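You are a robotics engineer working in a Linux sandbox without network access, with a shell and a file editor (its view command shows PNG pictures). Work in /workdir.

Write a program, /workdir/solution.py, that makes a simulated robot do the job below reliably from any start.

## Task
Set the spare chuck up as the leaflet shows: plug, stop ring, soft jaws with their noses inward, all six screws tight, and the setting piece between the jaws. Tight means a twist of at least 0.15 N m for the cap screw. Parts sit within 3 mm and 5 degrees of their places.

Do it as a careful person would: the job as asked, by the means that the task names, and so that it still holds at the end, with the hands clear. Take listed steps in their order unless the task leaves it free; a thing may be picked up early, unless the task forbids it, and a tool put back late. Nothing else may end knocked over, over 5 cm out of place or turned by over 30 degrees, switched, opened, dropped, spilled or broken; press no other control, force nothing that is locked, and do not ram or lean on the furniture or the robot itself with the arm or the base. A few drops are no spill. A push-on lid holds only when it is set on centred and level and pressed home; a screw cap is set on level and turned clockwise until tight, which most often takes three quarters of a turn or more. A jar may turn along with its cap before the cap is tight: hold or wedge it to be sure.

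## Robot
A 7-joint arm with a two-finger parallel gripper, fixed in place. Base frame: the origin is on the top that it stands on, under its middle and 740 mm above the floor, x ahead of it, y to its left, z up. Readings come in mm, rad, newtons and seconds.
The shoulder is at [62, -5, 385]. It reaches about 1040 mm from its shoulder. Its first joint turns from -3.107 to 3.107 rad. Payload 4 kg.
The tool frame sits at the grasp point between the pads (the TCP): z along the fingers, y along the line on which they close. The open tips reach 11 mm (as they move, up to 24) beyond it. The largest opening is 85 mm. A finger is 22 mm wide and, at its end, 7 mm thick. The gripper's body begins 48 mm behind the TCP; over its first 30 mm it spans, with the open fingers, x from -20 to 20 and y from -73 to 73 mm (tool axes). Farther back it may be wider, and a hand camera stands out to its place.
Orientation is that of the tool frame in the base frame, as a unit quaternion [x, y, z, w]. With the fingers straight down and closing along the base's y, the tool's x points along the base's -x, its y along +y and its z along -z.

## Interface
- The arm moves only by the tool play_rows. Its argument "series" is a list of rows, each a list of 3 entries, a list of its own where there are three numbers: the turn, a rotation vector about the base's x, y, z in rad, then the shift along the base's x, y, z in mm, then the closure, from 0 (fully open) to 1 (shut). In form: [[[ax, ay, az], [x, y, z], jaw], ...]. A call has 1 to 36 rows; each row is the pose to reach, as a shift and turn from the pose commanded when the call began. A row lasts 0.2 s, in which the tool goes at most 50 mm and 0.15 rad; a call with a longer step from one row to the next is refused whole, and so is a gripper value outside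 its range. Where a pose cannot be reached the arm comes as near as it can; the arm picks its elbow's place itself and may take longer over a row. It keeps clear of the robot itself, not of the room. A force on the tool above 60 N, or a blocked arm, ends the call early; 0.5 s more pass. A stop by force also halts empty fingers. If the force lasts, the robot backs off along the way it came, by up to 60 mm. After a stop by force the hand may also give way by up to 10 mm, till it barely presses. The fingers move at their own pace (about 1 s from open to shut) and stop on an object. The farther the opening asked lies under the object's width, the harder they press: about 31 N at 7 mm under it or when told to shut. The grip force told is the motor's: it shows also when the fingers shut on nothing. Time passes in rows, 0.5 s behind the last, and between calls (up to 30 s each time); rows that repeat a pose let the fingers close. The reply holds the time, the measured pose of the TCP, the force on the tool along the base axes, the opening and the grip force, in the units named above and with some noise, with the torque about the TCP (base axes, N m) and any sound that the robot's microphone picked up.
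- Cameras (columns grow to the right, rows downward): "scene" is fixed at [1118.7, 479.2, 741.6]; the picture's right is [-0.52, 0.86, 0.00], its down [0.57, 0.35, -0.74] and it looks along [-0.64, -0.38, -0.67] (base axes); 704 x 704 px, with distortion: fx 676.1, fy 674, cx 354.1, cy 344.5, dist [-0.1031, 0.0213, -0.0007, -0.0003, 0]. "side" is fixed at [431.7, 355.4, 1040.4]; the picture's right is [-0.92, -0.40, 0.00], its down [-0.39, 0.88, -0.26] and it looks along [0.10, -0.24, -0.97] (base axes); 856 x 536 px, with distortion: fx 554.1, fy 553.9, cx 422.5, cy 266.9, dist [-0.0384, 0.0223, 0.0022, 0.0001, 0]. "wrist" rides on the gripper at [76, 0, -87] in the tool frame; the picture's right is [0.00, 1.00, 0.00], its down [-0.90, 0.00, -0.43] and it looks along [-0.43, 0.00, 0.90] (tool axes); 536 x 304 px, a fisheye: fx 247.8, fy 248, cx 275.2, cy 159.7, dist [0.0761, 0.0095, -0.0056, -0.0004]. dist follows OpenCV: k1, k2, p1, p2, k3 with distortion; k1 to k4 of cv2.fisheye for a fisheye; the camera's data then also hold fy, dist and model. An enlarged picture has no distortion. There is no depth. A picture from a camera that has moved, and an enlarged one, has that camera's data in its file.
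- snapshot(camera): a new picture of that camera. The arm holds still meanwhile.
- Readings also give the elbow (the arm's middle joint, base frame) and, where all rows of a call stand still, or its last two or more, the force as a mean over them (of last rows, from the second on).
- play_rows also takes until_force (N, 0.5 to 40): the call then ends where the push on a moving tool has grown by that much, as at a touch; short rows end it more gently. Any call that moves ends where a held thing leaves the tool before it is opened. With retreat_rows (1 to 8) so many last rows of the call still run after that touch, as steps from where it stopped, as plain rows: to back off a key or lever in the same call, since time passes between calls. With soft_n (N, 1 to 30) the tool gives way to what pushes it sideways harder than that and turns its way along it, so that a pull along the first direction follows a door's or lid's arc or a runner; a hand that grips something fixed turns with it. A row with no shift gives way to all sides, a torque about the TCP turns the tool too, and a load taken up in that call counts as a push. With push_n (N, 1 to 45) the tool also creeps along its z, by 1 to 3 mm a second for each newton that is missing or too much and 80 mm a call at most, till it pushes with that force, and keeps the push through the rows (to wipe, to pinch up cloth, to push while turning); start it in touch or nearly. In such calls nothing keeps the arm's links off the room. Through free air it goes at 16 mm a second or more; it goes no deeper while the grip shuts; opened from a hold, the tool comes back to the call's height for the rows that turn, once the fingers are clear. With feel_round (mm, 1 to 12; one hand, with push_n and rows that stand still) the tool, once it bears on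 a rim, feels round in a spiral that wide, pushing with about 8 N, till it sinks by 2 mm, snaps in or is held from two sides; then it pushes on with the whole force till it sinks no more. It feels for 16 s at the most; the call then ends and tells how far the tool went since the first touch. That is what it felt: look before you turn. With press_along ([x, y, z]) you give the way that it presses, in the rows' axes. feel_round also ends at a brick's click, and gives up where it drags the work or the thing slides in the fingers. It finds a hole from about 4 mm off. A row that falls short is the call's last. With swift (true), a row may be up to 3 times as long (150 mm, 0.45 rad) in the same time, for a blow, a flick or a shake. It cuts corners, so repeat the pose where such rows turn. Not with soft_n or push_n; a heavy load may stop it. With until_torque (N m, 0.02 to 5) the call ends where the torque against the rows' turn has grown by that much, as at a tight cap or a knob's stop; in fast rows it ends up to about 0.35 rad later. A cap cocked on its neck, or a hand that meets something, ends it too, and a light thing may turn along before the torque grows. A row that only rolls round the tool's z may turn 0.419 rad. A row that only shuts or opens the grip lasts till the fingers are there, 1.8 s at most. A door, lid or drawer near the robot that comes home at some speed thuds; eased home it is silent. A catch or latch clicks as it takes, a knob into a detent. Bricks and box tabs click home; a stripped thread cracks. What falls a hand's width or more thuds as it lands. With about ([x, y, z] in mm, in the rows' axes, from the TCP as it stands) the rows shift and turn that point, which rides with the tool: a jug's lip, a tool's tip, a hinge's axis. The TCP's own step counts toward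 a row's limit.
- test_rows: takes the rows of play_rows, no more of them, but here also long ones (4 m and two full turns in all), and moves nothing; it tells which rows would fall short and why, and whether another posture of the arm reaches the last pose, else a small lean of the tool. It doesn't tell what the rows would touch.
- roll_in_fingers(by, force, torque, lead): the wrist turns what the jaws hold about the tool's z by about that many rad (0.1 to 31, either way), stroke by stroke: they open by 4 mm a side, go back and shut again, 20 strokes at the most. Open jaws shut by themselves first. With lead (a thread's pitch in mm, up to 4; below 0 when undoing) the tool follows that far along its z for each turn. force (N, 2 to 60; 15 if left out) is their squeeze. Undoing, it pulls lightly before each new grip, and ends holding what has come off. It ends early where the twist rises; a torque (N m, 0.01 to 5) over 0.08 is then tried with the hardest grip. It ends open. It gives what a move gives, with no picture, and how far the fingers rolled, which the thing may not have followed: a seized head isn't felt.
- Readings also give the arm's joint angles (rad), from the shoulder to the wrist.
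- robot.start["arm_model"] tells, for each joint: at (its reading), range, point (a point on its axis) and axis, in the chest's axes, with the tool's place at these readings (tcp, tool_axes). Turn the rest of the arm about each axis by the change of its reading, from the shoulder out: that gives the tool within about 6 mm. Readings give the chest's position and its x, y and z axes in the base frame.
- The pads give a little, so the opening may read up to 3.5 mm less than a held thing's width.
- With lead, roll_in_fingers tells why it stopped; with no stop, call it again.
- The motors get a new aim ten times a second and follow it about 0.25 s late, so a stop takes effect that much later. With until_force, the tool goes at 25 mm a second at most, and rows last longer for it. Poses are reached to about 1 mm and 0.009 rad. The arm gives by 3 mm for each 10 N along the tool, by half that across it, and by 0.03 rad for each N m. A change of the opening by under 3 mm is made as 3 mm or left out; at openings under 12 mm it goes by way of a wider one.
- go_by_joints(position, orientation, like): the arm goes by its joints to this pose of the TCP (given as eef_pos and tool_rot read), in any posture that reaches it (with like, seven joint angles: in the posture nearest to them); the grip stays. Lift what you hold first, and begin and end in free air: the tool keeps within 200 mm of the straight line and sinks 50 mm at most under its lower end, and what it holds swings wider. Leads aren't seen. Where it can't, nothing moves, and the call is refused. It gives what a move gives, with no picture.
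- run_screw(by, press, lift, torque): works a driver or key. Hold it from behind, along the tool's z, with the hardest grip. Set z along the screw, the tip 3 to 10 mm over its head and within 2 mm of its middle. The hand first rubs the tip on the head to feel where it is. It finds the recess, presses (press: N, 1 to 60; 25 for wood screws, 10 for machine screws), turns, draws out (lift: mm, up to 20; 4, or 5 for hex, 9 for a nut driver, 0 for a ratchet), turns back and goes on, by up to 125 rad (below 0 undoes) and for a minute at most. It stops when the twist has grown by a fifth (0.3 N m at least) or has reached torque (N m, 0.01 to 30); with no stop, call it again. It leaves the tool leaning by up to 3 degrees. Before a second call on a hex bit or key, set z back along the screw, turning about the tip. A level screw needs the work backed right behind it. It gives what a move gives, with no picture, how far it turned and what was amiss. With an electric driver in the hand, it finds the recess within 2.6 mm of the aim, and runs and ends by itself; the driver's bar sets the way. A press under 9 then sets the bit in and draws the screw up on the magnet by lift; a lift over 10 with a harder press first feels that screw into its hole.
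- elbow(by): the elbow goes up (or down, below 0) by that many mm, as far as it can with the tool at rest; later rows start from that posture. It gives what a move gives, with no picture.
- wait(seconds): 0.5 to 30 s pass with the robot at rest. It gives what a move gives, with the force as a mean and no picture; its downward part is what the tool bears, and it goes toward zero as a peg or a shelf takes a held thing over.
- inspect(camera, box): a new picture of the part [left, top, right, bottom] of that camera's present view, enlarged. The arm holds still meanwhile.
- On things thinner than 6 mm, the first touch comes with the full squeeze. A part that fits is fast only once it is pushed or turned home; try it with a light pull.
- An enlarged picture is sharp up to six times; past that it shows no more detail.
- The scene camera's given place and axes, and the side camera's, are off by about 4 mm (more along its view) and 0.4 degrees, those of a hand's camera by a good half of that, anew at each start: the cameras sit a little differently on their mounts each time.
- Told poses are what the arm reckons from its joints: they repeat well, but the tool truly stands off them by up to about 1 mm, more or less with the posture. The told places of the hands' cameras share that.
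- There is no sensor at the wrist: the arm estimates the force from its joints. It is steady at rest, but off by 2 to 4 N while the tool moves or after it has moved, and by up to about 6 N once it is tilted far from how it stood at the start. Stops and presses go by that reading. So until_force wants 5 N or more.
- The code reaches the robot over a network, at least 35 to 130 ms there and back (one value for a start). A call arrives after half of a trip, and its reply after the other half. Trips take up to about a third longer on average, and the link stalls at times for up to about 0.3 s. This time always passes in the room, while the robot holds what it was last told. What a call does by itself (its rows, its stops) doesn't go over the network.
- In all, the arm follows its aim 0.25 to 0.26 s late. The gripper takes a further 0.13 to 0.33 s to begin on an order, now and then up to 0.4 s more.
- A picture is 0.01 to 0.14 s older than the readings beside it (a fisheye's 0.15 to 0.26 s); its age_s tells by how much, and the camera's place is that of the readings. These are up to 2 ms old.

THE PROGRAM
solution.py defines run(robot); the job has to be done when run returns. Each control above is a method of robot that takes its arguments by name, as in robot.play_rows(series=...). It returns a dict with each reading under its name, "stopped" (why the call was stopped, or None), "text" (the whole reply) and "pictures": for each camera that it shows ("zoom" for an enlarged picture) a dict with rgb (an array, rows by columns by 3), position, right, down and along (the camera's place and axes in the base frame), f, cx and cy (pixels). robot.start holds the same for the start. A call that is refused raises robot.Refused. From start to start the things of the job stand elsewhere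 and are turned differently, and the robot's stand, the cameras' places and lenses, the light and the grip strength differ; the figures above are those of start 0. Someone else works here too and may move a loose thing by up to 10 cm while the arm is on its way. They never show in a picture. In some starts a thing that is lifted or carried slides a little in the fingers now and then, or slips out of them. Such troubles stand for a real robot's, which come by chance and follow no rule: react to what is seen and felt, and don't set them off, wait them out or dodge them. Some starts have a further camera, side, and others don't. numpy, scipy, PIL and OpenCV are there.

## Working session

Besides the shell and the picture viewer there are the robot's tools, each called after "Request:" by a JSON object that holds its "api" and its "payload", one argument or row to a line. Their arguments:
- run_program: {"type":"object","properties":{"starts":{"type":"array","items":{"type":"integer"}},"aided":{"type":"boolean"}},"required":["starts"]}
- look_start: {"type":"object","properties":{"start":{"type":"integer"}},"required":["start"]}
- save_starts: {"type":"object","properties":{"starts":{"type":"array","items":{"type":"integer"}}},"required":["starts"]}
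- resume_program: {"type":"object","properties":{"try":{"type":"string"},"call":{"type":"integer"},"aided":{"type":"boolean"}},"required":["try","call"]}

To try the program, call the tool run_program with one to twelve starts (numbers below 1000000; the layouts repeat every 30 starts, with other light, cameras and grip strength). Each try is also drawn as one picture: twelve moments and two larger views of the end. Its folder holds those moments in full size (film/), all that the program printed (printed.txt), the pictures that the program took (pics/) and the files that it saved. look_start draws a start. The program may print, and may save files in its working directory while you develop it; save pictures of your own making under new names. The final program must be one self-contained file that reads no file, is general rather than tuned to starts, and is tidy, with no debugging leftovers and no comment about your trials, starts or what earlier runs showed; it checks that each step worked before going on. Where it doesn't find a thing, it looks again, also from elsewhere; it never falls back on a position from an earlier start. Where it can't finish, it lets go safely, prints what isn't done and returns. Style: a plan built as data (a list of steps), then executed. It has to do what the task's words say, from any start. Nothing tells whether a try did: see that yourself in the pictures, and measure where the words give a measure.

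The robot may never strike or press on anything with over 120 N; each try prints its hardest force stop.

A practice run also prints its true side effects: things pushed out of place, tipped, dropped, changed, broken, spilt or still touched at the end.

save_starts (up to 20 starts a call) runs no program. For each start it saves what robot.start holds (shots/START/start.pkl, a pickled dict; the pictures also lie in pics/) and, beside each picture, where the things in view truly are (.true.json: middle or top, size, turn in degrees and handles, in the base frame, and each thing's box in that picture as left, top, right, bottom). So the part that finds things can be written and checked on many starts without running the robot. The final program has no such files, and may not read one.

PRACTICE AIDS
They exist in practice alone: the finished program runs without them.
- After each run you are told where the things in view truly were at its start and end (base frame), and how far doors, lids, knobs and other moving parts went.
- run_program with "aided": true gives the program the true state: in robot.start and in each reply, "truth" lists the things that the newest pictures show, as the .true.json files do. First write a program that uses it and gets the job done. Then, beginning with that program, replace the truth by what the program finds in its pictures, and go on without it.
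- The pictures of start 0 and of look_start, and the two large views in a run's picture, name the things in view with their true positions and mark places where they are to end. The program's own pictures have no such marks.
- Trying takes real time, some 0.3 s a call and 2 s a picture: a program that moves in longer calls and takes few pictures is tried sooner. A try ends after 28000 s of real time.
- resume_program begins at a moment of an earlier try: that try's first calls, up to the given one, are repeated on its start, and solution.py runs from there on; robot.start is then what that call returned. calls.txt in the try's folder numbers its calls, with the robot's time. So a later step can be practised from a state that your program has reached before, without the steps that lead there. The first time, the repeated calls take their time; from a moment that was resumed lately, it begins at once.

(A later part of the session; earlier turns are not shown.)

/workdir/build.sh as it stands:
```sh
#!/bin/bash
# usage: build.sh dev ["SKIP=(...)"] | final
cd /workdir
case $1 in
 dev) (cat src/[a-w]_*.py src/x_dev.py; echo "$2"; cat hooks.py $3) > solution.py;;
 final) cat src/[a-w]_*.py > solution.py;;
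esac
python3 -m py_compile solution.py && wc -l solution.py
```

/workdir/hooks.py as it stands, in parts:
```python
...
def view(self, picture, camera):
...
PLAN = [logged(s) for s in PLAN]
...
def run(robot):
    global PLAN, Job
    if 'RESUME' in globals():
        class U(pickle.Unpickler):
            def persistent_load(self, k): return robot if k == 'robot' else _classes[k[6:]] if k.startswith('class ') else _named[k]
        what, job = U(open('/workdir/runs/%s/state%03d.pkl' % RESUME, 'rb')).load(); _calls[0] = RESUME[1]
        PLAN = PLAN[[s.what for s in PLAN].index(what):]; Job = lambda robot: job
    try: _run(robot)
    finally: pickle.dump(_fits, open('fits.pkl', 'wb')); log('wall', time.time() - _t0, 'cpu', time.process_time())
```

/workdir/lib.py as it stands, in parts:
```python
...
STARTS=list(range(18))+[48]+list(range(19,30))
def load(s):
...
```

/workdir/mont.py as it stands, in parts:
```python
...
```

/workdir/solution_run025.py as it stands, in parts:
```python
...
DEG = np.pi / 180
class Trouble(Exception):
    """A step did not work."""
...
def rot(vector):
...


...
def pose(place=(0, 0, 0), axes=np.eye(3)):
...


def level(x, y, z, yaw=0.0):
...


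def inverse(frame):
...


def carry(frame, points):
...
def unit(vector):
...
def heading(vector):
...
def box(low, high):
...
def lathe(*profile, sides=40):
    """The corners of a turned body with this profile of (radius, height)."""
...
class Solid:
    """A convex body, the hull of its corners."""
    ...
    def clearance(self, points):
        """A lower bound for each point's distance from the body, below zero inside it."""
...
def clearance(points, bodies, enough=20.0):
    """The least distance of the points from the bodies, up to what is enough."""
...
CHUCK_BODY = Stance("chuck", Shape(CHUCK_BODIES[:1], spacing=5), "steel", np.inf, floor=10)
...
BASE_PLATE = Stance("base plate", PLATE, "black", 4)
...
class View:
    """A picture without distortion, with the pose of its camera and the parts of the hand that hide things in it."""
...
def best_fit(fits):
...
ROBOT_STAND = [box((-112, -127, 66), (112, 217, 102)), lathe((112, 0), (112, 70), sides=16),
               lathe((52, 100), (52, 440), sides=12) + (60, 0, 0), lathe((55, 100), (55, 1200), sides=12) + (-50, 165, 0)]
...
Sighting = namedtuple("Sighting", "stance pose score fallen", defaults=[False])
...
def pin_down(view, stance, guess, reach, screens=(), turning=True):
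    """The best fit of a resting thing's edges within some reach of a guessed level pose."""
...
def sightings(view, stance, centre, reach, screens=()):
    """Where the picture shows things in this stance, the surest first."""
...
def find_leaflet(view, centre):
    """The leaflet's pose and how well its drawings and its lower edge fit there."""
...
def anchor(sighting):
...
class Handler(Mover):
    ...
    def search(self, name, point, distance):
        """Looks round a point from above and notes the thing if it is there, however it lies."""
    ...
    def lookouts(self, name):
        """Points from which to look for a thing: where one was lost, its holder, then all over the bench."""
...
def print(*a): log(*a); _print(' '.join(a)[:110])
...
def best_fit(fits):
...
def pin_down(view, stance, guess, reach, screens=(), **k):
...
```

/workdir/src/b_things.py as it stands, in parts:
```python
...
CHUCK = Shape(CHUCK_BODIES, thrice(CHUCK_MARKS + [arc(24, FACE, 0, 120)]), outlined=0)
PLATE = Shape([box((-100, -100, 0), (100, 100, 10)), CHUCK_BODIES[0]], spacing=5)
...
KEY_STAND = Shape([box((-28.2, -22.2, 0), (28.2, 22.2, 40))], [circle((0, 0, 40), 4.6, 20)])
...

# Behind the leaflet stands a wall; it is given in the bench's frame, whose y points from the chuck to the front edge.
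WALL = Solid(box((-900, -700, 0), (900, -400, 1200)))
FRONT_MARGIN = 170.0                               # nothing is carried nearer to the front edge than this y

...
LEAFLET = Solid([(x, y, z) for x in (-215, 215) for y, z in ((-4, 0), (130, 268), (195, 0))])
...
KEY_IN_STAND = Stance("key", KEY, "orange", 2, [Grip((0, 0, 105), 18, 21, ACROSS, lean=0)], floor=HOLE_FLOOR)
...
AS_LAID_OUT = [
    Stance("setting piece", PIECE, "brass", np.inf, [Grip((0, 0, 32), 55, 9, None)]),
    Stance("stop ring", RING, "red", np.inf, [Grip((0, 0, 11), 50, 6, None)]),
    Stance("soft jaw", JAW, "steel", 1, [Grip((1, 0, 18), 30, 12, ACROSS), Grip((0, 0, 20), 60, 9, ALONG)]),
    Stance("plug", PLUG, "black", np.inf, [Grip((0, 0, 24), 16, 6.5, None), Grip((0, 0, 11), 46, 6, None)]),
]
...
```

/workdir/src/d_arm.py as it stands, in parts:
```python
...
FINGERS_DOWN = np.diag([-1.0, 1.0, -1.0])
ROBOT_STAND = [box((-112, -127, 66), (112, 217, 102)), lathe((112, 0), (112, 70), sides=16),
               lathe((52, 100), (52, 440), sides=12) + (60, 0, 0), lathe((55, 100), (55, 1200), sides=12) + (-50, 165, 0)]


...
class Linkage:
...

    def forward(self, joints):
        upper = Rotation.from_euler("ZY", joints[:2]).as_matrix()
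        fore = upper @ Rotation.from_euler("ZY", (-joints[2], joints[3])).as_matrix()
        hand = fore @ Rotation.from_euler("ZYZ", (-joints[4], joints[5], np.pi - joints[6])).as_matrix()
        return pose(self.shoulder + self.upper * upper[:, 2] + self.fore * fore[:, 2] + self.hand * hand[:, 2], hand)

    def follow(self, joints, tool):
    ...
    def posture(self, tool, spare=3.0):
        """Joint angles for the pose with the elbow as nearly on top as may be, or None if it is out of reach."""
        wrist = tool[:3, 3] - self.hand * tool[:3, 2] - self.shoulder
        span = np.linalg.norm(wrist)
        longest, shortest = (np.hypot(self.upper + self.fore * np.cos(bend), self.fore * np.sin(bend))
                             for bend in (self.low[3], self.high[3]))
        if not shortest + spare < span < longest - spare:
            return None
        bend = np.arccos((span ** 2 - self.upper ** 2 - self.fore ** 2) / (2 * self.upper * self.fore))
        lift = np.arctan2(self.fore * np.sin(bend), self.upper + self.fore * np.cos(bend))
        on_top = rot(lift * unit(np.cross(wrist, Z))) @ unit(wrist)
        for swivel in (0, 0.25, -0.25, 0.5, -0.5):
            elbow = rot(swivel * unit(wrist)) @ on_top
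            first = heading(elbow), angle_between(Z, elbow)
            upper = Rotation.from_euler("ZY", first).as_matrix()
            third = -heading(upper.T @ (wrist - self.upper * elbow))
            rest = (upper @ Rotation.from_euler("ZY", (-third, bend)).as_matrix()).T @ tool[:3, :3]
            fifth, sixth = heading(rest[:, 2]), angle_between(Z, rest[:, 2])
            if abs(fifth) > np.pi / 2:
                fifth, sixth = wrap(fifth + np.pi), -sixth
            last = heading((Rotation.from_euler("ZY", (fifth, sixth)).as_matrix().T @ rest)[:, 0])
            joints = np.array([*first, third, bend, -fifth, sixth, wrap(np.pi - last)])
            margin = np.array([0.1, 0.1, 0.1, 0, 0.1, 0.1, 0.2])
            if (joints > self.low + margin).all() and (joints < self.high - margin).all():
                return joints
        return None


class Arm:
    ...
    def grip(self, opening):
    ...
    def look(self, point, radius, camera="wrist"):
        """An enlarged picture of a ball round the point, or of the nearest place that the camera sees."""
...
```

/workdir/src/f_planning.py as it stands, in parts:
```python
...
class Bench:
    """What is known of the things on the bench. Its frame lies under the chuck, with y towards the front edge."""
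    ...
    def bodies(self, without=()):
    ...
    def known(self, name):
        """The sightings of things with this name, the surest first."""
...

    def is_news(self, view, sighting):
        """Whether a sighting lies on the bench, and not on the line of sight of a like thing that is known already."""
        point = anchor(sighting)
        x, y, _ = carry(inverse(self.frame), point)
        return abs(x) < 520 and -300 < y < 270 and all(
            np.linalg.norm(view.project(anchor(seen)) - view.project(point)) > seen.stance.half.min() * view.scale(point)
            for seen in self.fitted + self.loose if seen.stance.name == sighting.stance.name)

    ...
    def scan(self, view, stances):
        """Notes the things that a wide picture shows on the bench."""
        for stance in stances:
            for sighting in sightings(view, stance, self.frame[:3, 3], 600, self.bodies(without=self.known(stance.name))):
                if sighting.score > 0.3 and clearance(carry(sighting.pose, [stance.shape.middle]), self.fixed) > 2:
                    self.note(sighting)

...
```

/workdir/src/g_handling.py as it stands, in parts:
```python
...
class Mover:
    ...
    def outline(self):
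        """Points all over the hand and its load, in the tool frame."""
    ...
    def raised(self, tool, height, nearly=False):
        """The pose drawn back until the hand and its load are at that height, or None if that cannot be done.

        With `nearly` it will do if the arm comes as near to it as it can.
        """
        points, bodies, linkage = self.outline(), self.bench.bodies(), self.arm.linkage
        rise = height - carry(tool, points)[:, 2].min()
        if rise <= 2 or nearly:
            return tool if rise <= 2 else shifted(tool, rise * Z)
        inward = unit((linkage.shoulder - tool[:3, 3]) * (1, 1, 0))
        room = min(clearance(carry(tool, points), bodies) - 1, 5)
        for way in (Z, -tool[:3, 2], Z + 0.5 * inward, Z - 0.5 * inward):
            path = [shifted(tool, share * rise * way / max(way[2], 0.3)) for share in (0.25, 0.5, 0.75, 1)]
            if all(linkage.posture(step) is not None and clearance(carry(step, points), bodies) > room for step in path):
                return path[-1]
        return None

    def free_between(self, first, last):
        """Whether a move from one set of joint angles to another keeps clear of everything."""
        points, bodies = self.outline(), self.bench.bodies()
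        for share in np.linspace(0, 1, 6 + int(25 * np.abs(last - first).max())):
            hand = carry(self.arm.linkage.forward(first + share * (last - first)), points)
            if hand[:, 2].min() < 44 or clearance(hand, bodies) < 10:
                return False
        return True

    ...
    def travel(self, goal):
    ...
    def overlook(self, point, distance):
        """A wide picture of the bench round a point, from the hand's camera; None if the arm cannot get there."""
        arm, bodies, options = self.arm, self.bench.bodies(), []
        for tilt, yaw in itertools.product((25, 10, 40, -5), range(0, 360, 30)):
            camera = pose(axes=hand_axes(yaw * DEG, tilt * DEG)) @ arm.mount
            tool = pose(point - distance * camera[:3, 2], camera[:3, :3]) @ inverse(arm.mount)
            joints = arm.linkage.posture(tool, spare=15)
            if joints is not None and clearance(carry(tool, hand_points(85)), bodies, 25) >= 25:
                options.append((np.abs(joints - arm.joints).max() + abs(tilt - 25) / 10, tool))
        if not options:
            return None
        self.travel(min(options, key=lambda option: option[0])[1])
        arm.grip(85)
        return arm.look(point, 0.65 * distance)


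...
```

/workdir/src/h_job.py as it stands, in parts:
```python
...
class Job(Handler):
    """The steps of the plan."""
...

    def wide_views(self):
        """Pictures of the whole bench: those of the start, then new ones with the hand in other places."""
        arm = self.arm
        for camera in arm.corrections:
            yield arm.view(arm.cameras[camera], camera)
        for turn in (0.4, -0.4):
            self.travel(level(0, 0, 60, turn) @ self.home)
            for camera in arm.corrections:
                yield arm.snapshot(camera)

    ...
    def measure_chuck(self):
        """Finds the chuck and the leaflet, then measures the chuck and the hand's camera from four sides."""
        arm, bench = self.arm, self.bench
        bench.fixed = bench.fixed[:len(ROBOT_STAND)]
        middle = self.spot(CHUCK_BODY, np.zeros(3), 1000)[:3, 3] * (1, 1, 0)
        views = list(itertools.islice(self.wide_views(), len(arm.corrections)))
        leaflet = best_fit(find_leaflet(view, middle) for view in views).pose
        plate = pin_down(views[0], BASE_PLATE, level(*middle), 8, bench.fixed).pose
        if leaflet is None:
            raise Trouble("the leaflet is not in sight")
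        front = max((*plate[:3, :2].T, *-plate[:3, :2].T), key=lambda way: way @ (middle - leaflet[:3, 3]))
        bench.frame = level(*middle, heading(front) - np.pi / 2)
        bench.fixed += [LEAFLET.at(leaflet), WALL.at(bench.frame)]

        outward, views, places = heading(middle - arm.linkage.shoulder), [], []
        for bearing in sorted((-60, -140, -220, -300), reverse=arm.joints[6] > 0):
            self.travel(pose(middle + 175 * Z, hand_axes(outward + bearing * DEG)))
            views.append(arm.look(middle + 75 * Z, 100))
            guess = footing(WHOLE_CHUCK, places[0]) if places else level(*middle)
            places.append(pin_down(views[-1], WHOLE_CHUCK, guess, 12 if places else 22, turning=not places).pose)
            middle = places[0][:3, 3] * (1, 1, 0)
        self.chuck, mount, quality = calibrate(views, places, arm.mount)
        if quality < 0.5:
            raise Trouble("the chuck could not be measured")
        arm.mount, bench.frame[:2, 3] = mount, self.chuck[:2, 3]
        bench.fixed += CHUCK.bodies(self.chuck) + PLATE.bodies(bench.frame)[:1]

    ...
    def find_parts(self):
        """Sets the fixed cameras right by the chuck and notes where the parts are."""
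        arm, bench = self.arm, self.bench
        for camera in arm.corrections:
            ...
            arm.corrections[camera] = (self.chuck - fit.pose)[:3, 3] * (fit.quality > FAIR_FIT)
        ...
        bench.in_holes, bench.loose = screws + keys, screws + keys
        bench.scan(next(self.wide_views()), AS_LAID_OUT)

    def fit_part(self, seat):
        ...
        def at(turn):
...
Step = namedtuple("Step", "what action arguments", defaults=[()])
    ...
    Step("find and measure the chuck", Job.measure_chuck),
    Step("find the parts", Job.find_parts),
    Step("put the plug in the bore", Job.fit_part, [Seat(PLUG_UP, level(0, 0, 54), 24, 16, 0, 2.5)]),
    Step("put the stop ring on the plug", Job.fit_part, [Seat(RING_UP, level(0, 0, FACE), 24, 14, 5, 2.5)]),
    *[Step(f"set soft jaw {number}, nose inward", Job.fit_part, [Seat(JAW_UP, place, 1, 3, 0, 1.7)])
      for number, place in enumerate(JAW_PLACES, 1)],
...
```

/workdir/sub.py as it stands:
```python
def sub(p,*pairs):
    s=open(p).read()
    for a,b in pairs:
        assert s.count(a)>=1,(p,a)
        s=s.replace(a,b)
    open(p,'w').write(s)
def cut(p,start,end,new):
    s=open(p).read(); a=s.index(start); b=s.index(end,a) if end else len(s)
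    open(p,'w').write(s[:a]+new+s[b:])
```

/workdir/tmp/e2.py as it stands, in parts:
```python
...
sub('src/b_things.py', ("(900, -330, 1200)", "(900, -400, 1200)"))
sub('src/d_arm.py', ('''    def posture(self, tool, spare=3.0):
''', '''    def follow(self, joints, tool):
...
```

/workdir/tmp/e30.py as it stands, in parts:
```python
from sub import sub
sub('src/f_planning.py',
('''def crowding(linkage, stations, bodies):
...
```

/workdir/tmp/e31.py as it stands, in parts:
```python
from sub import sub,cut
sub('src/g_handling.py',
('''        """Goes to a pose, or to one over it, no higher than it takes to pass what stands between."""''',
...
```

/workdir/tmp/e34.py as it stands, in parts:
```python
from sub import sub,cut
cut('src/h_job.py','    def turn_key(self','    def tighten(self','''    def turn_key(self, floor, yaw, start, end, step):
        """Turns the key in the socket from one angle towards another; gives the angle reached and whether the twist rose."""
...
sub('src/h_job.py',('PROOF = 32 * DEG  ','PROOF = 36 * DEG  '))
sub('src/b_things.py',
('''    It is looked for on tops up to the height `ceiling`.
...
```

View /workdir/tmp/v.png

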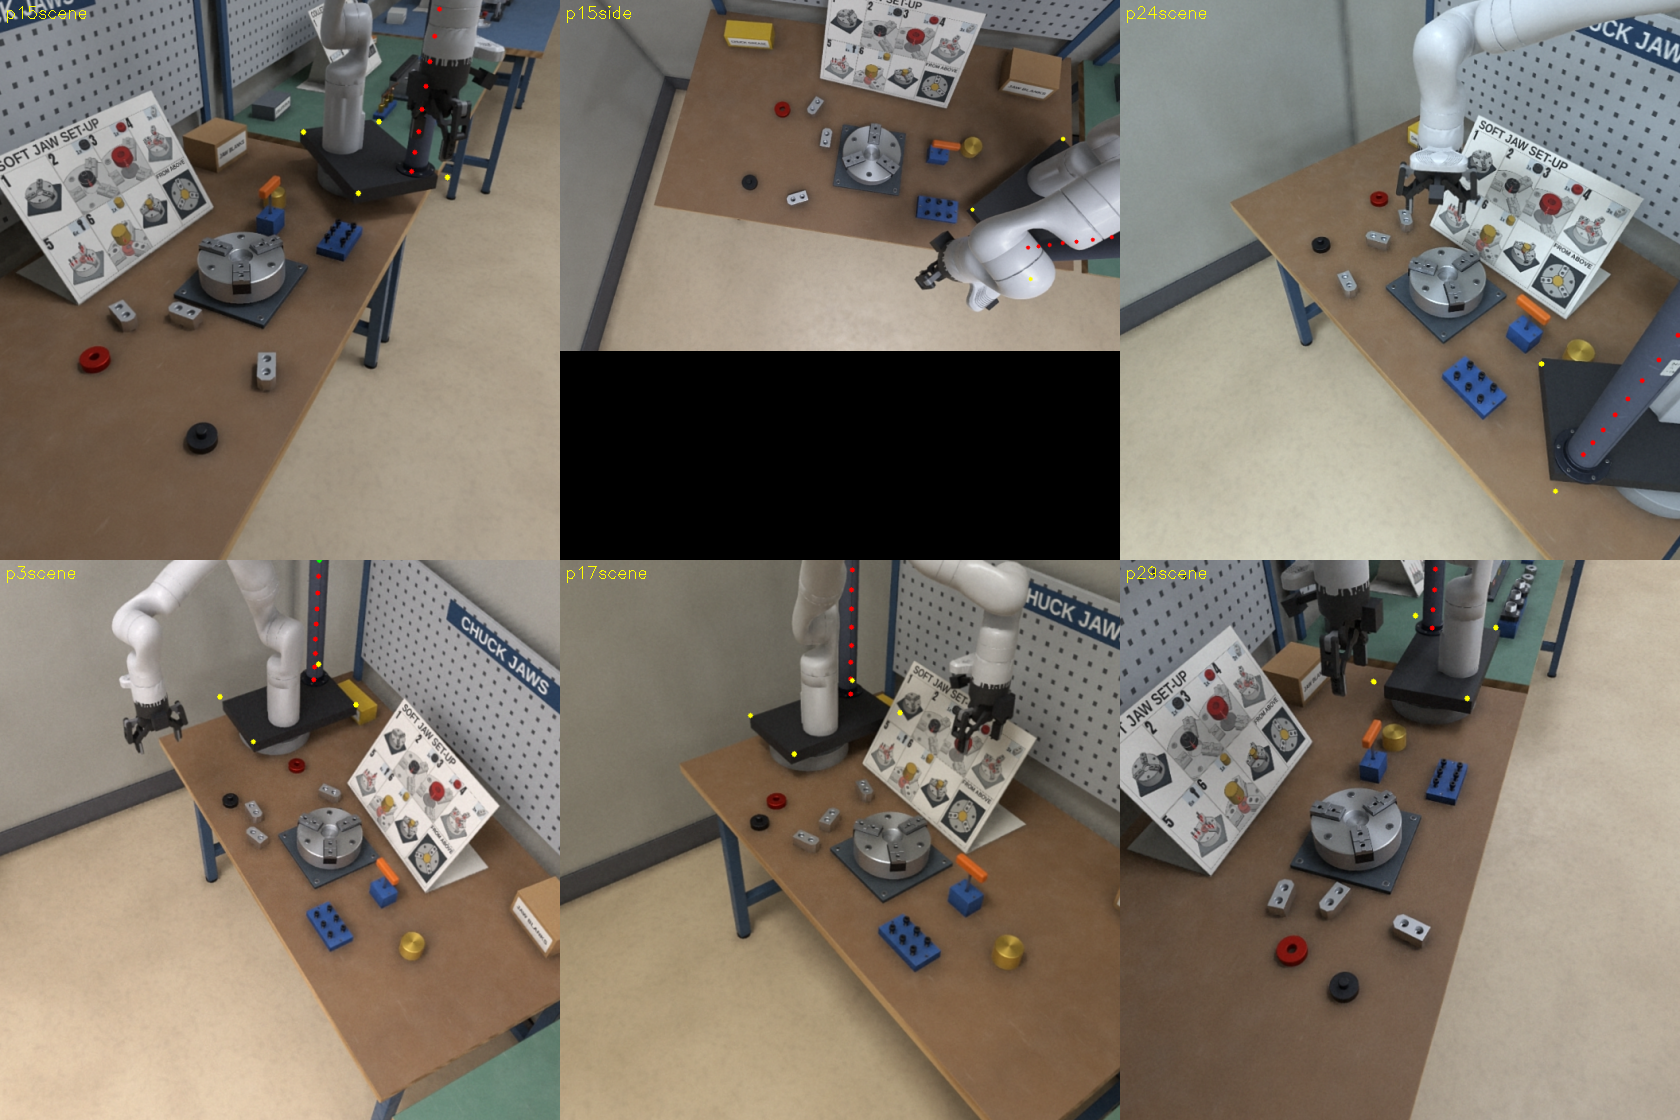

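View /workdir/runs/026_start15/film.png

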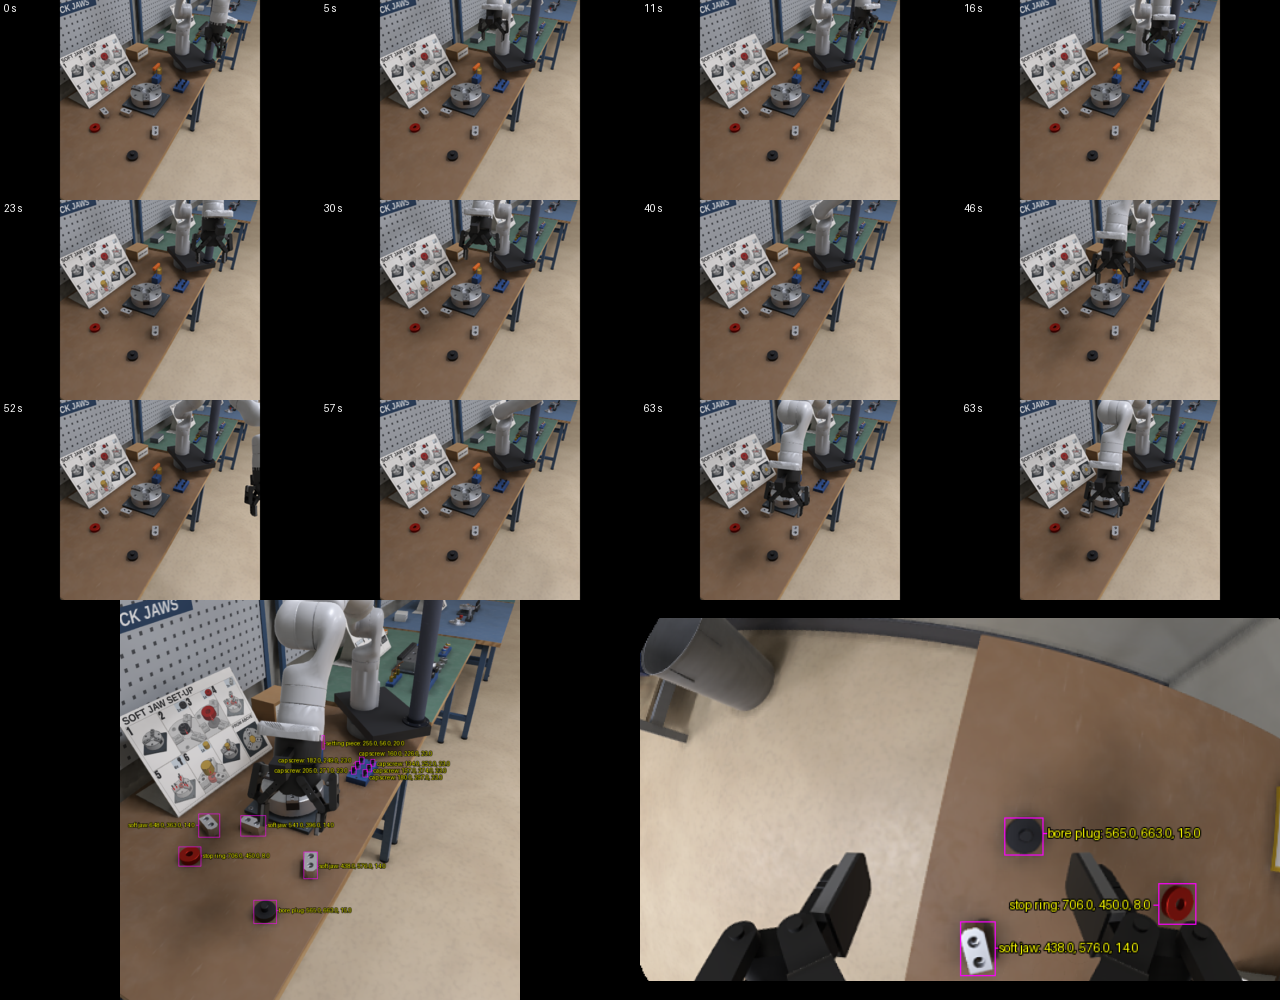

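```bash
cd /workdir && cat > tmp/a.py <<'E'
exec(open('/workdir/lib.py').read())
P=[]
for s in STARTS:
    st,T=load(s)
    v=View(st['pictures']['scene']); fixed=[Solid(c) for c in ROBOT_STAND]
    mid=sightings(v,CHUCK_BODY,np.zeros(3),1000,fixed)[0].pose[:3,3]*(1,1,0)
    key=[t for t in T if 'key' in t['name']]
    leaf=best_fit(find_leaflet(View(st['pictures'][c]),mid) for c in st['pictures'] if c!='wrist').pose
    plate=pin_down(v,BASE_PLATE,level(*mid),8,fixed).pose
    front = max((*plate[:3, :2].T, *-plate[:3, :2].T), key=lambda way: way @ (mid - leaf[:3, 3]))
    F=level(*mid,heading(front)-np.pi/2)
    pickle.dump((F,leaf),open('tmp/frame%d.pkl'%s,'wb'))
    for t in T:
        p=carry(inverse(F),t['centre'])
        if 'carton' in t['name']: print(s,t['name'],p.round(),t['size'], end=' ')
        elif t['name']!='leaflet': P.append((t['name'],*p[:2]))
    print(s,'leaf',carry(inverse(F),leaf[:3,3]).round()[:2],'base',carry(inverse(F),np.zeros(3)).round()[:2],'side' in st['pictures'])
for n in {p[0] for p in P}:
    a=np.array([p[1:] for p in P if p[0]==n]); print(n,len(a),a.min(0).round(),a.max(0).round())
E
python3 tmp/a.py | cut -c1-260
```

```text
0 leaf [-122. -214.] base [-517.    3.] True
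1 jaw blank carton [-467. -338.   42.] [150.0, 110.0, 84.0] 1 leaf [  33. -176.] base [-524.   18.] True
2 leaf [  51. -182.] base [-516.   68.] True
3 leaf [ -33. -162.] base [480. -91.] True
4 leaf [-132. -194.] base [-520.    9.] True
5 leaf [  92. -210.] base [-518.   53.] True
6 leaf [ -36. -155.] base [-506.    8.] True
7 leaf [  11. -175.] base [-526.  104.] True
8 leaf [  19. -220.] base [-518.   16.] True
9 leaf [  96. -174.] base [-529.   12.] True
10 leaf [  76. -161.] base [-525.   22.] True
11 leaf [  68. -181.] base [-526.    8.] True
12 leaf [ -60. -193.] base [-527.   59.] True
13 leaf [  32. -155.] base [-508.  -11.] True
14 leaf [ -13. -180.] base [-528.  -52.] True
15 leaf [  -5. -231.] base [-513.   66.] True
16 leaf [ -14. -139.] base [-524.   16.] True
17 leaf [ 113. -167.] base [469. -94.] True
48 leaf [  27. -140.] base [-518.   16.] True
19 leaf [ 100. -170.] base [-520.   14.] True
20 leaf [ 105. -176.] base [-533.    9.] True
21 leaf [  39. -203.] base [-523.   20.] True
22 leaf [ -79. -161.] base [-525.   11.] True
23 leaf [ -19. -199.] base [-514.    8.] True
24 leaf [ -16. -145.] base [-521.  -38.] True
25 leaf [ -21. -221.] base [-520.    6.] True
26 leaf [  97. -149.] base [-520.  -44.] True
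27 leaf [ 105. -218.] base [-536.   13.] True
28 leaf [ -30. -157.] base [-520.   10.] True
29 leaf [ -44. -229.] base [-520.    7.] True
bore plug 30 [261.  62.] [371. 192.]
soft jaw 90 [  72. -164.] [247. 202.]
cap screw 180 [-262.   96.] [-92. 189.]
stop ring 30 [ 259. -125.] [357. 107.]
setting piece 30 [-372. -120.] [-227.   70.]
t-handle hex key 27 [-216.  -51.] [-185.  -31.]
```

```bash
cd /workdir && cat > tmp/e.py <<'E'
from sub import *
sub('src/b_things.py', ('''# Behind the leaflet stands a wall; it is given in the bench's frame, whose y points from the chuck to the front edge.
WALL = Solid(box((-900, -700, 0), (900, -400, 1200)))
''','''# Behind the leaflet stand cartons and a wall; they are given in the bench's frame, whose y points to the front edge.
BACKDROP = [Solid(box((-900, -400, 0), (900, -250, 100))), Solid(box((-900, -700, 0), (900, -400, 1200)))]
'''))
sub('src/h_job.py', ("bench.fixed += [LEAFLET.at(leaflet), WALL.at(bench.frame)]","bench.fixed += [LEAFLET.at(leaflet), *(body.at(bench.frame) for body in BACKDROP)]"))
sub('src/f_planning.py', ("-300 < y < 270","-245 < y < 270"))
sub('src/d_arm.py',
('''ROBOT_STAND = [box((-112, -127, 66), (112, 217, 102)), lathe((112, 0), (112, 70), sides=16),
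               lathe((52, 100), (52, 440), sides=12) + (60, 0, 0), lathe((55, 100), (55, 1200), sides=12) + (-50, 165, 0)]
''','''POLE, POLE_GAP = np.array([-50, 165, 0]), 130.0    # the pole on the robot's stand, and how far the links keep from its axis
ROBOT_STAND = [box((-112, -127, 66), (112, 217, 102)), lathe((112, 0), (112, 70), sides=16),
               lathe((52, 100), (52, 440), sides=12) + (60, 0, 0), lathe((55, 100), (55, 1200), sides=12) + POLE]
'''),
('''    def forward(self, joints):
        upper = Rotation.from_euler("ZY", joints[:2]).as_matrix()
        fore = upper @ Rotation.from_euler("ZY", (-joints[2], joints[3])).as_matrix()
        hand = fore @ Rotation.from_euler("ZYZ", (-joints[4], joints[5], np.pi - joints[6])).as_matrix()
        return pose(self.shoulder + self.upper * upper[:, 2] + self.fore * fore[:, 2] + self.hand * hand[:, 2], hand)
''','''    def bend(self, joints):
        """The elbow and the wrist, from the shoulder, and the forearm's axes."""
        upper = Rotation.from_euler("ZY", joints[:2]).as_matrix()
        fore = upper @ Rotation.from_euler("ZY", (-joints[2], joints[3])).as_matrix()
        return self.upper * upper[:, 2], self.upper * upper[:, 2] + self.fore * fore[:, 2], fore

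    def forward(self, joints):
        _, wrist, fore = self.bend(joints)
        hand = fore @ Rotation.from_euler("ZYZ", (-joints[4], joints[5], np.pi - joints[6])).as_matrix()
        return pose(self.shoulder + wrist + self.hand * hand[:, 2], hand)

    def pole_gap(self, elbow, wrist):
        shares = np.arange(1, 9)[:, None] / 8
        links = self.shoulder + np.vstack([shares * elbow, elbow + shares * (wrist - elbow)])
        return np.linalg.norm((links - POLE)[:, :2], axis=1).min()
'''),
('''            elbow = rot(swivel * unit(wrist)) @ on_top
''','''            elbow = rot(swivel * unit(wrist)) @ on_top
            if self.pole_gap(self.upper * elbow, wrist) < POLE_GAP:
                continue
'''),
("    def bend(self, joints):","    def links(self, joints):"),("self.bend(joints)","self.links(joints)"))
sub('src/g_handling.py',
('''        points, bodies = self.outline(), self.bench.bodies()
        for share in np.linspace(0, 1, 6 + int(25 * np.abs(last - first).max())):
            hand = carry(self.arm.linkage.forward(first + share * (last - first)), points)
            if hand[:, 2].min() < 44 or clearance(hand, bodies) < 10:
                return False
''','''        points, bodies, linkage = self.outline(), self.bench.bodies(), self.arm.linkage
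        least = min(POLE_GAP, linkage.pole_gap(*linkage.links(first)[:2])) - 10
        for joints in np.linspace(first, last, 6 + int(25 * np.abs(last - first).max())):
            hand = carry(linkage.forward(joints), points)
            if hand[:, 2].min() < 44 or clearance(hand, bodies) < 10 or linkage.pole_gap(*linkage.links(joints)[:2]) < least:
                return False
'''),
('''        if not options:
            return None
        self.travel(min(options, key=lambda option: option[0])[1])
        arm.grip(85)
        return arm.look(point, 0.65 * distance)
''','''        for _, tool in sorted(options, key=lambda option: option[0])[:12:4]:
            with contextlib.suppress(Trouble):
                self.travel(tool)
                arm.grip(85)
                return arm.look(point, 0.65 * distance)
        return None
'''))
E
PYTHONPATH=$PYTHONPATH:/workdir python3 tmp/e.py; cat > tmp/a.py <<'E'
exec(open('/workdir/lib.py').read())
NAME={'bore plug':'plug'}
for s in [int(a) for a in sys.argv[1:]]:
    st,T=load(s); F,leaf=pickle.load(open('tmp/frame%d.pkl'%s,'rb'))
    b=Bench(); b.frame=F; b.fixed+=[LEAFLET.at(leaf),*(x.at(F) for x in BACKDROP)]+CHUCK.bodies(F)[:1]+PLATE.bodies(F)[:1]
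    for t in T:
        if 'key' in t['name']:
            p=level(*t['centre'][:2],0,t['yaw']*DEG); b.loose.append(Sighting(KEY_IN_STAND,p@KEY_IN_STAND.rest,.9)); b.fixed+=KEY_STAND.bodies(p)
    S=[t for t in T if t['name']=='cap screw']; c=np.median([t['centre'] for t in S],axis=0); b.fixed+=[Solid(carry(level(*c[:2],0,heading(F[:3,0])),box((-58,-32,0),(58,32,30))))]
    line_='%2d'%s
    for cam in ('scene','side'):
        if cam not in st['pictures']: continue
        b.scan(View(st['pictures'][cam]),AS_LAID_OUT)
        want=[(NAME.get(t['name'],t['name']),np.array(t['centre'][:2])) for t in T if t['name'] in('bore plug','stop ring','soft jaw','setting piece')]
        ok=lambda x,n,p: x.stance.name==n and np.linalg.norm(x.pose[:2,3]-p)<15
        miss=[n for n,p in want if not any(ok(x,n,p) for x in b.loose)]
        false=['%s %s %.2f'%(x.stance.name,carry(inverse(F),x.pose[:3,3])[:2].round(),x.score) for x in b.loose if x.stance.name!='key' and not any(ok(x,n,p) for n,p in want)]
        line_+=' | %s min %.2f miss%s false%s'%(cam,min(x.score for x in b.loose if any(ok(x,n,p) for n,p in want)),miss,false)
    print(line_)
E
(python3 tmp/a.py 0 1 2 3 4 5 6 7 8 9 10 11 12 13 14 > tmp/o1 & python3 tmp/a.py 15 16 17 48 19 20 21 22 23 24 25 26 27 28 29 > tmp/o2; wait); cat tmp/o1 tmp/o2 | cut -c1-240
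```

```text
 0 | scene min 0.53 miss[] false['plug [ 63. -78.] 0.30'] | side min 0.69 miss[] false['plug [ 63. -78.] 0.30']
 1 | scene min 0.56 miss['setting piece'] false['soft jaw [84. 92.] 0.31'] | side min 0.62 miss[] false['soft jaw [84. 92.] 0.31']
 2 | scene min 0.61 miss[] false[] | side min 0.66 miss[] false['soft jaw [91. 66.] 0.32']
 3 | scene min 0.57 miss[] false[] | side min 0.62 miss[] false['plug [ 85. -83.] 0.33', 'plug [407. 420.] 0.30']
 4 | scene min 0.51 miss[] false[] | side min 0.66 miss[] false['soft jaw [71. 90.] 0.32']
 5 | scene min 0.63 miss[] false[] | side min 0.63 miss[] false['soft jaw [74. 85.] 0.30']
 6 | scene min 0.57 miss['plug', 'stop ring', 'soft jaw', 'soft jaw'] false['stop ring [314. -72.] 0.55', 'soft jaw [214. 115.] 0.70', 'soft jaw [217. -14.] 0.60'] | side min 0.58 miss['soft jaw'] false['soft jaw [214. 115.] 0.70', 'plug [1
 7 | scene min 0.60 miss[] false[] | side min 0.62 miss[] false['soft jaw [373. 240.] 0.37']
 8 | scene min 0.48 miss[] false[] | side min 0.60 miss[] false['soft jaw [-79. -57.] 0.40', 'soft jaw [348. 263.] 0.34']
 9 | scene min 0.52 miss['setting piece'] false[] | side min 0.62 miss[] false[]
10 | scene min 0.60 miss[] false[] | side min 0.69 miss[] false[]
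11 | scene min 0.55 miss[] false[] | side min 0.69 miss[] false['soft jaw [-190. -181.] 0.32']
12 | scene min 0.57 miss[] false[] | side min 0.63 miss[] false['plug [-575. -125.] 0.41']
13 | scene min 0.58 miss['plug', 'stop ring', 'soft jaw'] false['stop ring [315. -23.] 0.57', 'soft jaw [200.  -6.] 0.83', 'plug [249. 189.] 0.62'] | side min 0.61 miss['soft jaw'] false['soft jaw [200.  -6.] 0.83', 'soft jaw [452. 270.] 0.
14 | scene min 0.63 miss['setting piece'] false[] | side min 0.62 miss[] false['soft jaw [-85.  76.] 0.34']
15 | scene min 0.53 miss['setting piece'] false[] | side min 0.64 miss[] false[]
16 | scene min 0.67 miss[] false[] | side min 0.69 miss[] false['soft jaw [-418.  297.] 0.31', 'soft jaw [417. 314.] 0.30']
17 | scene min 0.57 miss['stop ring'] false['stop ring [323. 112.] 0.50'] | side min 0.62 miss[] false[]
48 | scene min 0.45 miss[] false[] | side min 0.61 miss[] false[]
19 | scene min 0.54 miss[] false['setting piece [-298.   74.] 0.35'] | side min 0.70 miss[] false['plug [ 83. -81.] 0.32']
20 | scene min 0.61 miss['setting piece'] false[] | side min 0.60 miss[] false['plug [ 78. -76.] 0.41']
21 | scene min 0.55 miss[] false[] | side min 0.66 miss[] false[]
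22 | scene min 0.52 miss[] false[] | side min 0.58 miss[] false[]
23 | scene min 0.55 miss[] false[] | side min 0.65 miss[] false['soft jaw [-86.  71.] 0.33']
24 | scene min 0.56 miss[] false['soft jaw [ 244. -205.] 0.36'] | side min 0.63 miss[] false['soft jaw [ 244. -205.] 0.36', 'plug [ 86. -75.] 0.40']
25 | scene min 0.61 miss[] false['soft jaw [84. 91.] 0.32'] | side min 0.67 miss[] false['soft jaw [84. 91.] 0.32', 'soft jaw [384. 268.] 0.46', 'plug [ 84. -82.] 0.35']
26 | scene min 0.31 miss[] false['setting piece [-298.  -59.] 0.32'] | side min 0.58 miss[] false['setting piece [-298.  -59.] 0.32', 'soft jaw [71. 85.] 0.31']
27 | scene min 0.59 miss['setting piece'] false['setting piece [-299.  -89.] 0.31'] | side min 0.64 miss[] false[]
28 | scene min 0.51 miss[] false[] | side min 0.67 miss[] false['soft jaw [ 153. -171.] 0.32', 'soft jaw [-82. -67.] 0.32']
29 | scene min 0.60 miss[] false['soft jaw [80. 88.] 0.32'] | side min 0.64 miss[] false['soft jaw [80. 88.] 0.32']
```

```bash
cd /workdir && cat > tmp/e.py <<'E'
from sub import *
sub('src/f_planning.py', ("if sighting.score > 0.3 and clearance","if sighting.score > 0.42 and self.on_bench(anchor(sighting)) and clearance"),
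('''    def is_news(self, view, sighting):
        """Whether a sighting lies on the bench, and not on the line of sight of a like thing that is known already."""
        point = anchor(sighting)
        x, y, _ = carry(inverse(self.frame), point)
        return abs(x) < 520 and -245 < y < 270 and all(
''','''    def on_bench(self, point):
        x, y, _ = carry(inverse(self.frame), point)
        return abs(x) < 520 and -245 < y < 270

    def is_news(self, view, sighting):
        """Whether a sighting lies on the bench, and not on the line of sight of a like thing that is known already."""
        point = anchor(sighting)
        return self.on_bench(point) and all(
'''),
('''                if sighting.score > 0.42 and self.on_bench(anchor(sighting)) and clearance(carry(sighting.pose, [stance.shape.middle]), self.fixed) > 2:
''','''                middle = carry(sighting.pose, stance.shape.middle)
                if sighting.score > 0.42 and self.on_bench(middle) and clearance(middle[None], self.fixed) > 2:
'''))
sub('src/h_job.py',
('''    def wide_views(self):
        """Pictures of the whole bench: those of the start, then new ones with the hand in other places."""
        arm = self.arm
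        for camera in arm.corrections:
            yield arm.view(arm.cameras[camera], camera)
''','''    def first_views(self):
        """The fixed cameras' pictures of the start."""
        return [self.arm.view(self.arm.cameras[camera], camera) for camera in self.arm.corrections]

    def wide_views(self):
        """Pictures of the whole bench: those of the start, then new ones with the hand in other places."""
        arm = self.arm
        yield from self.first_views()
'''),
("        views = list(itertools.islice(self.wide_views(), len(arm.corrections)))\n","        views = self.first_views()\n"),
('''        bench.scan(next(self.wide_views()), AS_LAID_OUT)
''','''        for view in self.first_views():
            bench.scan(view, AS_LAID_OUT)

    def count_parts(self, name, count):
        """Looks from above, for as long as fewer such things are known than the job takes."""
        for point in self.lookouts(name):
            if len(self.bench.known(name)) < count:
                self.search(name, point, 340)
        if len(self.bench.known(name)) < count:
            raise Trouble(f"a {name} is missing")
'''),
('''    Step("find the parts", Job.find_parts),
''','''    Step("find the parts", Job.find_parts),
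    *[Step(f"make sure of the {name}", Job.count_parts, [name, count])
      for name, count in (("plug", 1), ("stop ring", 1), ("soft jaw", 3), ("setting piece", 1))],
'''))
sub('hooks.py', ('''    global PLAN, Job
''','''    global PLAN, Job
    if globals().get('NOSIDE'): robot.start['pictures'].pop('side', None)
'''))
E
PYTHONPATH=$PYTHONPATH:/workdir python3 tmp/e.py; ./build.sh dev "NOSIDE=True; SKIP=('screw','key','jaw 2','jaw 3')"
```

```text
2101 solution.py
```

Request:
{"api": "run_program", "payload": {
  "starts": [15,14,27,26]
}}

```text
start 15: the program ran to its end; ended at 192 s after 114 calls; force stops 0; side effects: none; picture: runs/027_start15/film.png
truly, at the start (base frame, mm): bore plug middle [565.0, 663.0, 15.0], turned 143.0 degrees; stop ring middle [706.0, 450.0, 8.0], turned 86.0 degrees; setting piece middle [255.0, 56.0, 20.0], turned 75.0 degrees; soft jaw middle [438.0, 576.0, 14.0], turned -109.0 degrees; soft jaw middle [541.0, 396.0, 14.0], turned 135.0 degrees; soft jaw middle [648.0, 363.0, 14.0], turned -69.0 degrees; cap screw middle [180.0, 297.0, 23.0], turned 45.0 degrees; cap screw middle [157.0, 274.0, 23.0], turned 45.0 degrees; cap screw middle [134.0, 252.0, 23.0], turned 45.0 degrees; cap screw middle [205.0, 271.0, 23.0], turned 45.0 degrees; cap screw middle [182.0, 249.0, 23.0], turned 45.0 degrees; cap screw middle [160.0, 226.0, 23.0], turned 45.0 degrees; t-handle hex key middle [297.0, 155.0, 64.0], turned -135.0 degrees
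truly, at the end (base frame, mm): bore plug middle [410.0, 325.0, 69.0], turned -55.0 degrees; stop ring middle [410.0, 325.0, 78.0], turned -31.0 degrees; setting piece middle [411.0, 325.0, 106.0], turned 28.0 degrees; soft jaw middle [451.0, 284.0, 93.0], turned -45.0 degrees; soft jaw middle [541.0, 396.0, 14.0], turned 135.0 degrees; soft jaw middle [648.0, 363.0, 14.0], turned -69.0 degrees; cap screw middle [180.0, 297.0, 23.0], turned 45.0 degrees; cap screw middle [157.0, 274.0, 23.0], turned 45.0 degrees; cap screw middle [134.0, 252.0, 23.0], turned 45.0 degrees; cap screw middle [205.0, 271.0, 23.0], turned 45.0 degrees; cap screw middle [182.0, 249.0, 23.0], turned 45.0 degrees; cap screw middle [160.0, 226.0, 23.0], turned 45.0 degrees; t-handle hex key middle [297.0, 155.0, 64.0], turned -135.0 degrees; leaflet middle [625.0, 81.0, 133.0], turned -141.0 degrees
The chuck is set up.

start 14: the program ran to its end; ended at 234 s after 129 calls; force stops 0; side effects: none; picture: runs/027_start14/film.png
truly, at the start (base frame, mm): bore plug middle [445.0, 679.0, 15.0], turned 42.0 degrees; stop ring middle [576.0, 647.0, 8.0], turned 48.0 degrees; setting piece middle [195.0, 130.0, 20.0], turned 43.0 degrees; soft jaw middle [323.0, 619.0, 14.0], turned 60.0 degrees; soft jaw middle [401.0, 558.0, 14.0], turned -117.0 degrees; soft jaw middle [500.0, 514.0, 14.0], turned -171.0 degrees; cap screw middle [109.0, 368.0, 23.0], turned 45.0 degrees; cap screw middle [86.0, 345.0, 23.0], turned 45.0 degrees; cap screw middle [64.0, 322.0, 23.0], turned 45.0 degrees; cap screw middle [134.0, 342.0, 23.0], turned 45.0 degrees; cap screw middle [112.0, 320.0, 23.0], turned 45.0 degrees; cap screw middle [89.0, 297.0, 23.0], turned 45.0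 degrees; leaflet middle [538.0, 210.0, 133.0], turned -119.0 degrees; t-handle hex key middle [226.0, 226.0, 64.0], turned -135.0 degrees
truly, at the end (base frame, mm): bore plug middle [340.0, 396.0, 69.0], turned 37.0 degrees; stop ring middle [339.0, 396.0, 78.0], turned -121.0 degrees; setting piece middle [339.0, 396.0, 106.0], turned 102.0 degrees; soft jaw middle [381.0, 355.0, 93.0], turned -45.0 degrees; soft jaw middle [401.0, 558.0, 14.0], turned -117.0 degrees; soft jaw middle [500.0, 514.0, 14.0], turned -171.0 degrees; cap screw middle [109.0, 368.0, 23.0], turned 45.0 degrees; cap screw middle [86.0, 345.0, 23.0], turned 45.0 degrees; cap screw middle [64.0, 322.0, 23.0], turned 45.0 degrees; cap screw middle [134.0, 342.0, 23.0], turned 45.0 degrees; cap screw middle [112.0, 320.0, 23.0], turned 45.0 degrees; cap screw middle [89.0, 297.0, 23.0], turned 45.0 degrees; t-handle hex key middle [226.0, 226.0, 64.0], turned -135.0 degrees; leaflet middle [538.0, 210.0, 133.0], turned -119.0 degrees
The chuck is set up.

start 27: the program ran to its end; ended at 266 s after 152 calls; force stops 0; side effects: none; picture: runs/027_start27/film.png
truly, at the start (base frame, mm): bore plug middle [906.0, 53.0, 15.0], turned 95.0 degrees; stop ring middle [842.0, -110.0, 8.0], turned 34.0 degrees; setting piece middle [216.0, -101.0, 20.0], turned -6.0 degrees; soft jaw middle [711.0, 139.0, 14.0], turned -29.0 degrees; soft jaw middle [672.0, 79.0, 14.0], turned -177.0 degrees; soft jaw middle [749.0, 57.0, 14.0], turned -9.0 degrees; cap screw middle [337.0, 133.0, 23.0], turned 0.0 degrees; cap screw middle [305.0, 133.0, 23.0], turned 0.0 degrees; cap screw middle [273.0, 133.0, 23.0], turned 0.0 degrees; cap screw middle [337.0, 97.0,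 23.0], turned 0.0 degrees; cap screw middle [305.0, 97.0, 23.0], turned 0.0 degrees; cap screw middle [273.0, 97.0, 23.0], turned 0.0 degrees; t-handle hex key middle [320.0, -50.0, 64.0], turned 180.0 degrees; leaflet middle [630.0, -319.0, 133.0], turned -177.0 degrees
truly, at the end (base frame, mm): bore plug middle [520.0, -10.0, 69.0], turned -76.0 degrees; stop ring middle [520.0, -10.0, 78.0], turned -84.0 degrees; setting piece middle [520.0, -11.0, 106.0], turned -7.0 degrees; soft jaw middle [711.0, 140.0, 14.0], turned -30.0 degrees; soft jaw middle [669.0, 115.0, 15.0], turned 172.0 degrees; soft jaw middle [570.0, 19.0, 93.0], turned 30.0 degrees; cap screw middle [337.0, 133.0, 23.0], turned 0.0 degrees; cap screw middle [305.0, 133.0, 23.0], turned 0.0 degrees; cap screw middle [273.0, 133.0, 23.0], turned 0.0 degrees; cap screw middle [337.0, 97.0, 23.0], turned 0.0 degrees; cap screw middle [305.0, 97.0, 23.0], turned 0.0 degrees; cap screw middle [273.0, 97.0, 23.0], turned 0.0 degrees; t-handle hex key middle [320.0, -50.0, 64.0], turned 180.0 degrees; leaflet middle [630.0, -319.0, 133.0], turned -177.0 degrees
Trying to put the stop ring on the plug: the stop ring slipped out of the fingers.
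Trying to put the stop ring on the plug: the stop ring slipped out of the fingers.
Trying to set soft jaw 1, nose inward: the soft jaw slipped out of the fingers.
The chuck is set up.

start 26: the program ran to its end; ended at 195 s after 121 calls; force stops 0; side effects: none; picture: runs/027_start26/film.png
truly, at the start (base frame, mm): bore plug middle [496.0, 687.0, 15.0], turned 64.0 degrees; stop ring middle [579.0, 610.0, 8.0], turned 67.0 degrees; setting piece middle [149.0, 83.0, 20.0], turned 60.0 degrees; soft jaw middle [332.0, 595.0, 14.0], turned 70.0 degrees; soft jaw middle [405.0, 577.0, 14.0], turned -133.0 degrees; soft jaw middle [512.0, 558.0, 14.0], turned 179.0 degrees; cap screw middle [109.0, 368.0, 23.0], turned 45.0 degrees; cap screw middle [86.0, 345.0, 23.0], turned 45.0 degrees; cap screw middle [64.0, 322.0, 23.0], turned 45.0 degrees; cap screw middle [134.0, 342.0, 23.0], turned 45.0 degrees; cap screw middle [112.0, 320.0, 23.0], turned 45.0 degrees; cap screw middle [89.0, 297.0, 23.0], turned 45.0 degrees; t-handle hex key middle [226.0, 226.0, 64.0], turned -135.0 degrees
truly, at the end (base frame, mm): bore plug middle [340.0, 396.0, 69.0], turned -133.0 degrees; stop ring middle [340.0, 396.0, 78.0], turned 39.0 degrees; setting piece middle [340.0, 396.0, 106.0], turned 132.0 degrees; soft jaw middle [381.0, 355.0, 93.0], turned -45.0 degrees; soft jaw middle [405.0, 577.0, 14.0], turned -133.0 degrees; soft jaw middle [512.0, 558.0, 14.0], turned 179.0 degrees; cap screw middle [109.0, 368.0, 23.0], turned 45.0 degrees; cap screw middle [86.0, 345.0, 23.0], turned 45.0 degrees; cap screw middle [64.0, 322.0, 23.0], turned 45.0 degrees; cap screw middle [134.0, 342.0, 23.0], turned 45.0 degrees; cap screw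 middle [112.0, 320.0, 23.0], turned 45.0 degrees; cap screw middle [89.0, 297.0, 23.0], turned 45.0 degrees; t-handle hex key middle [226.0, 226.0, 64.0], turned -135.0 degrees; leaflet middle [587.0, 294.0, 133.0], turned -129.0 degrees
The chuck is set up.
```

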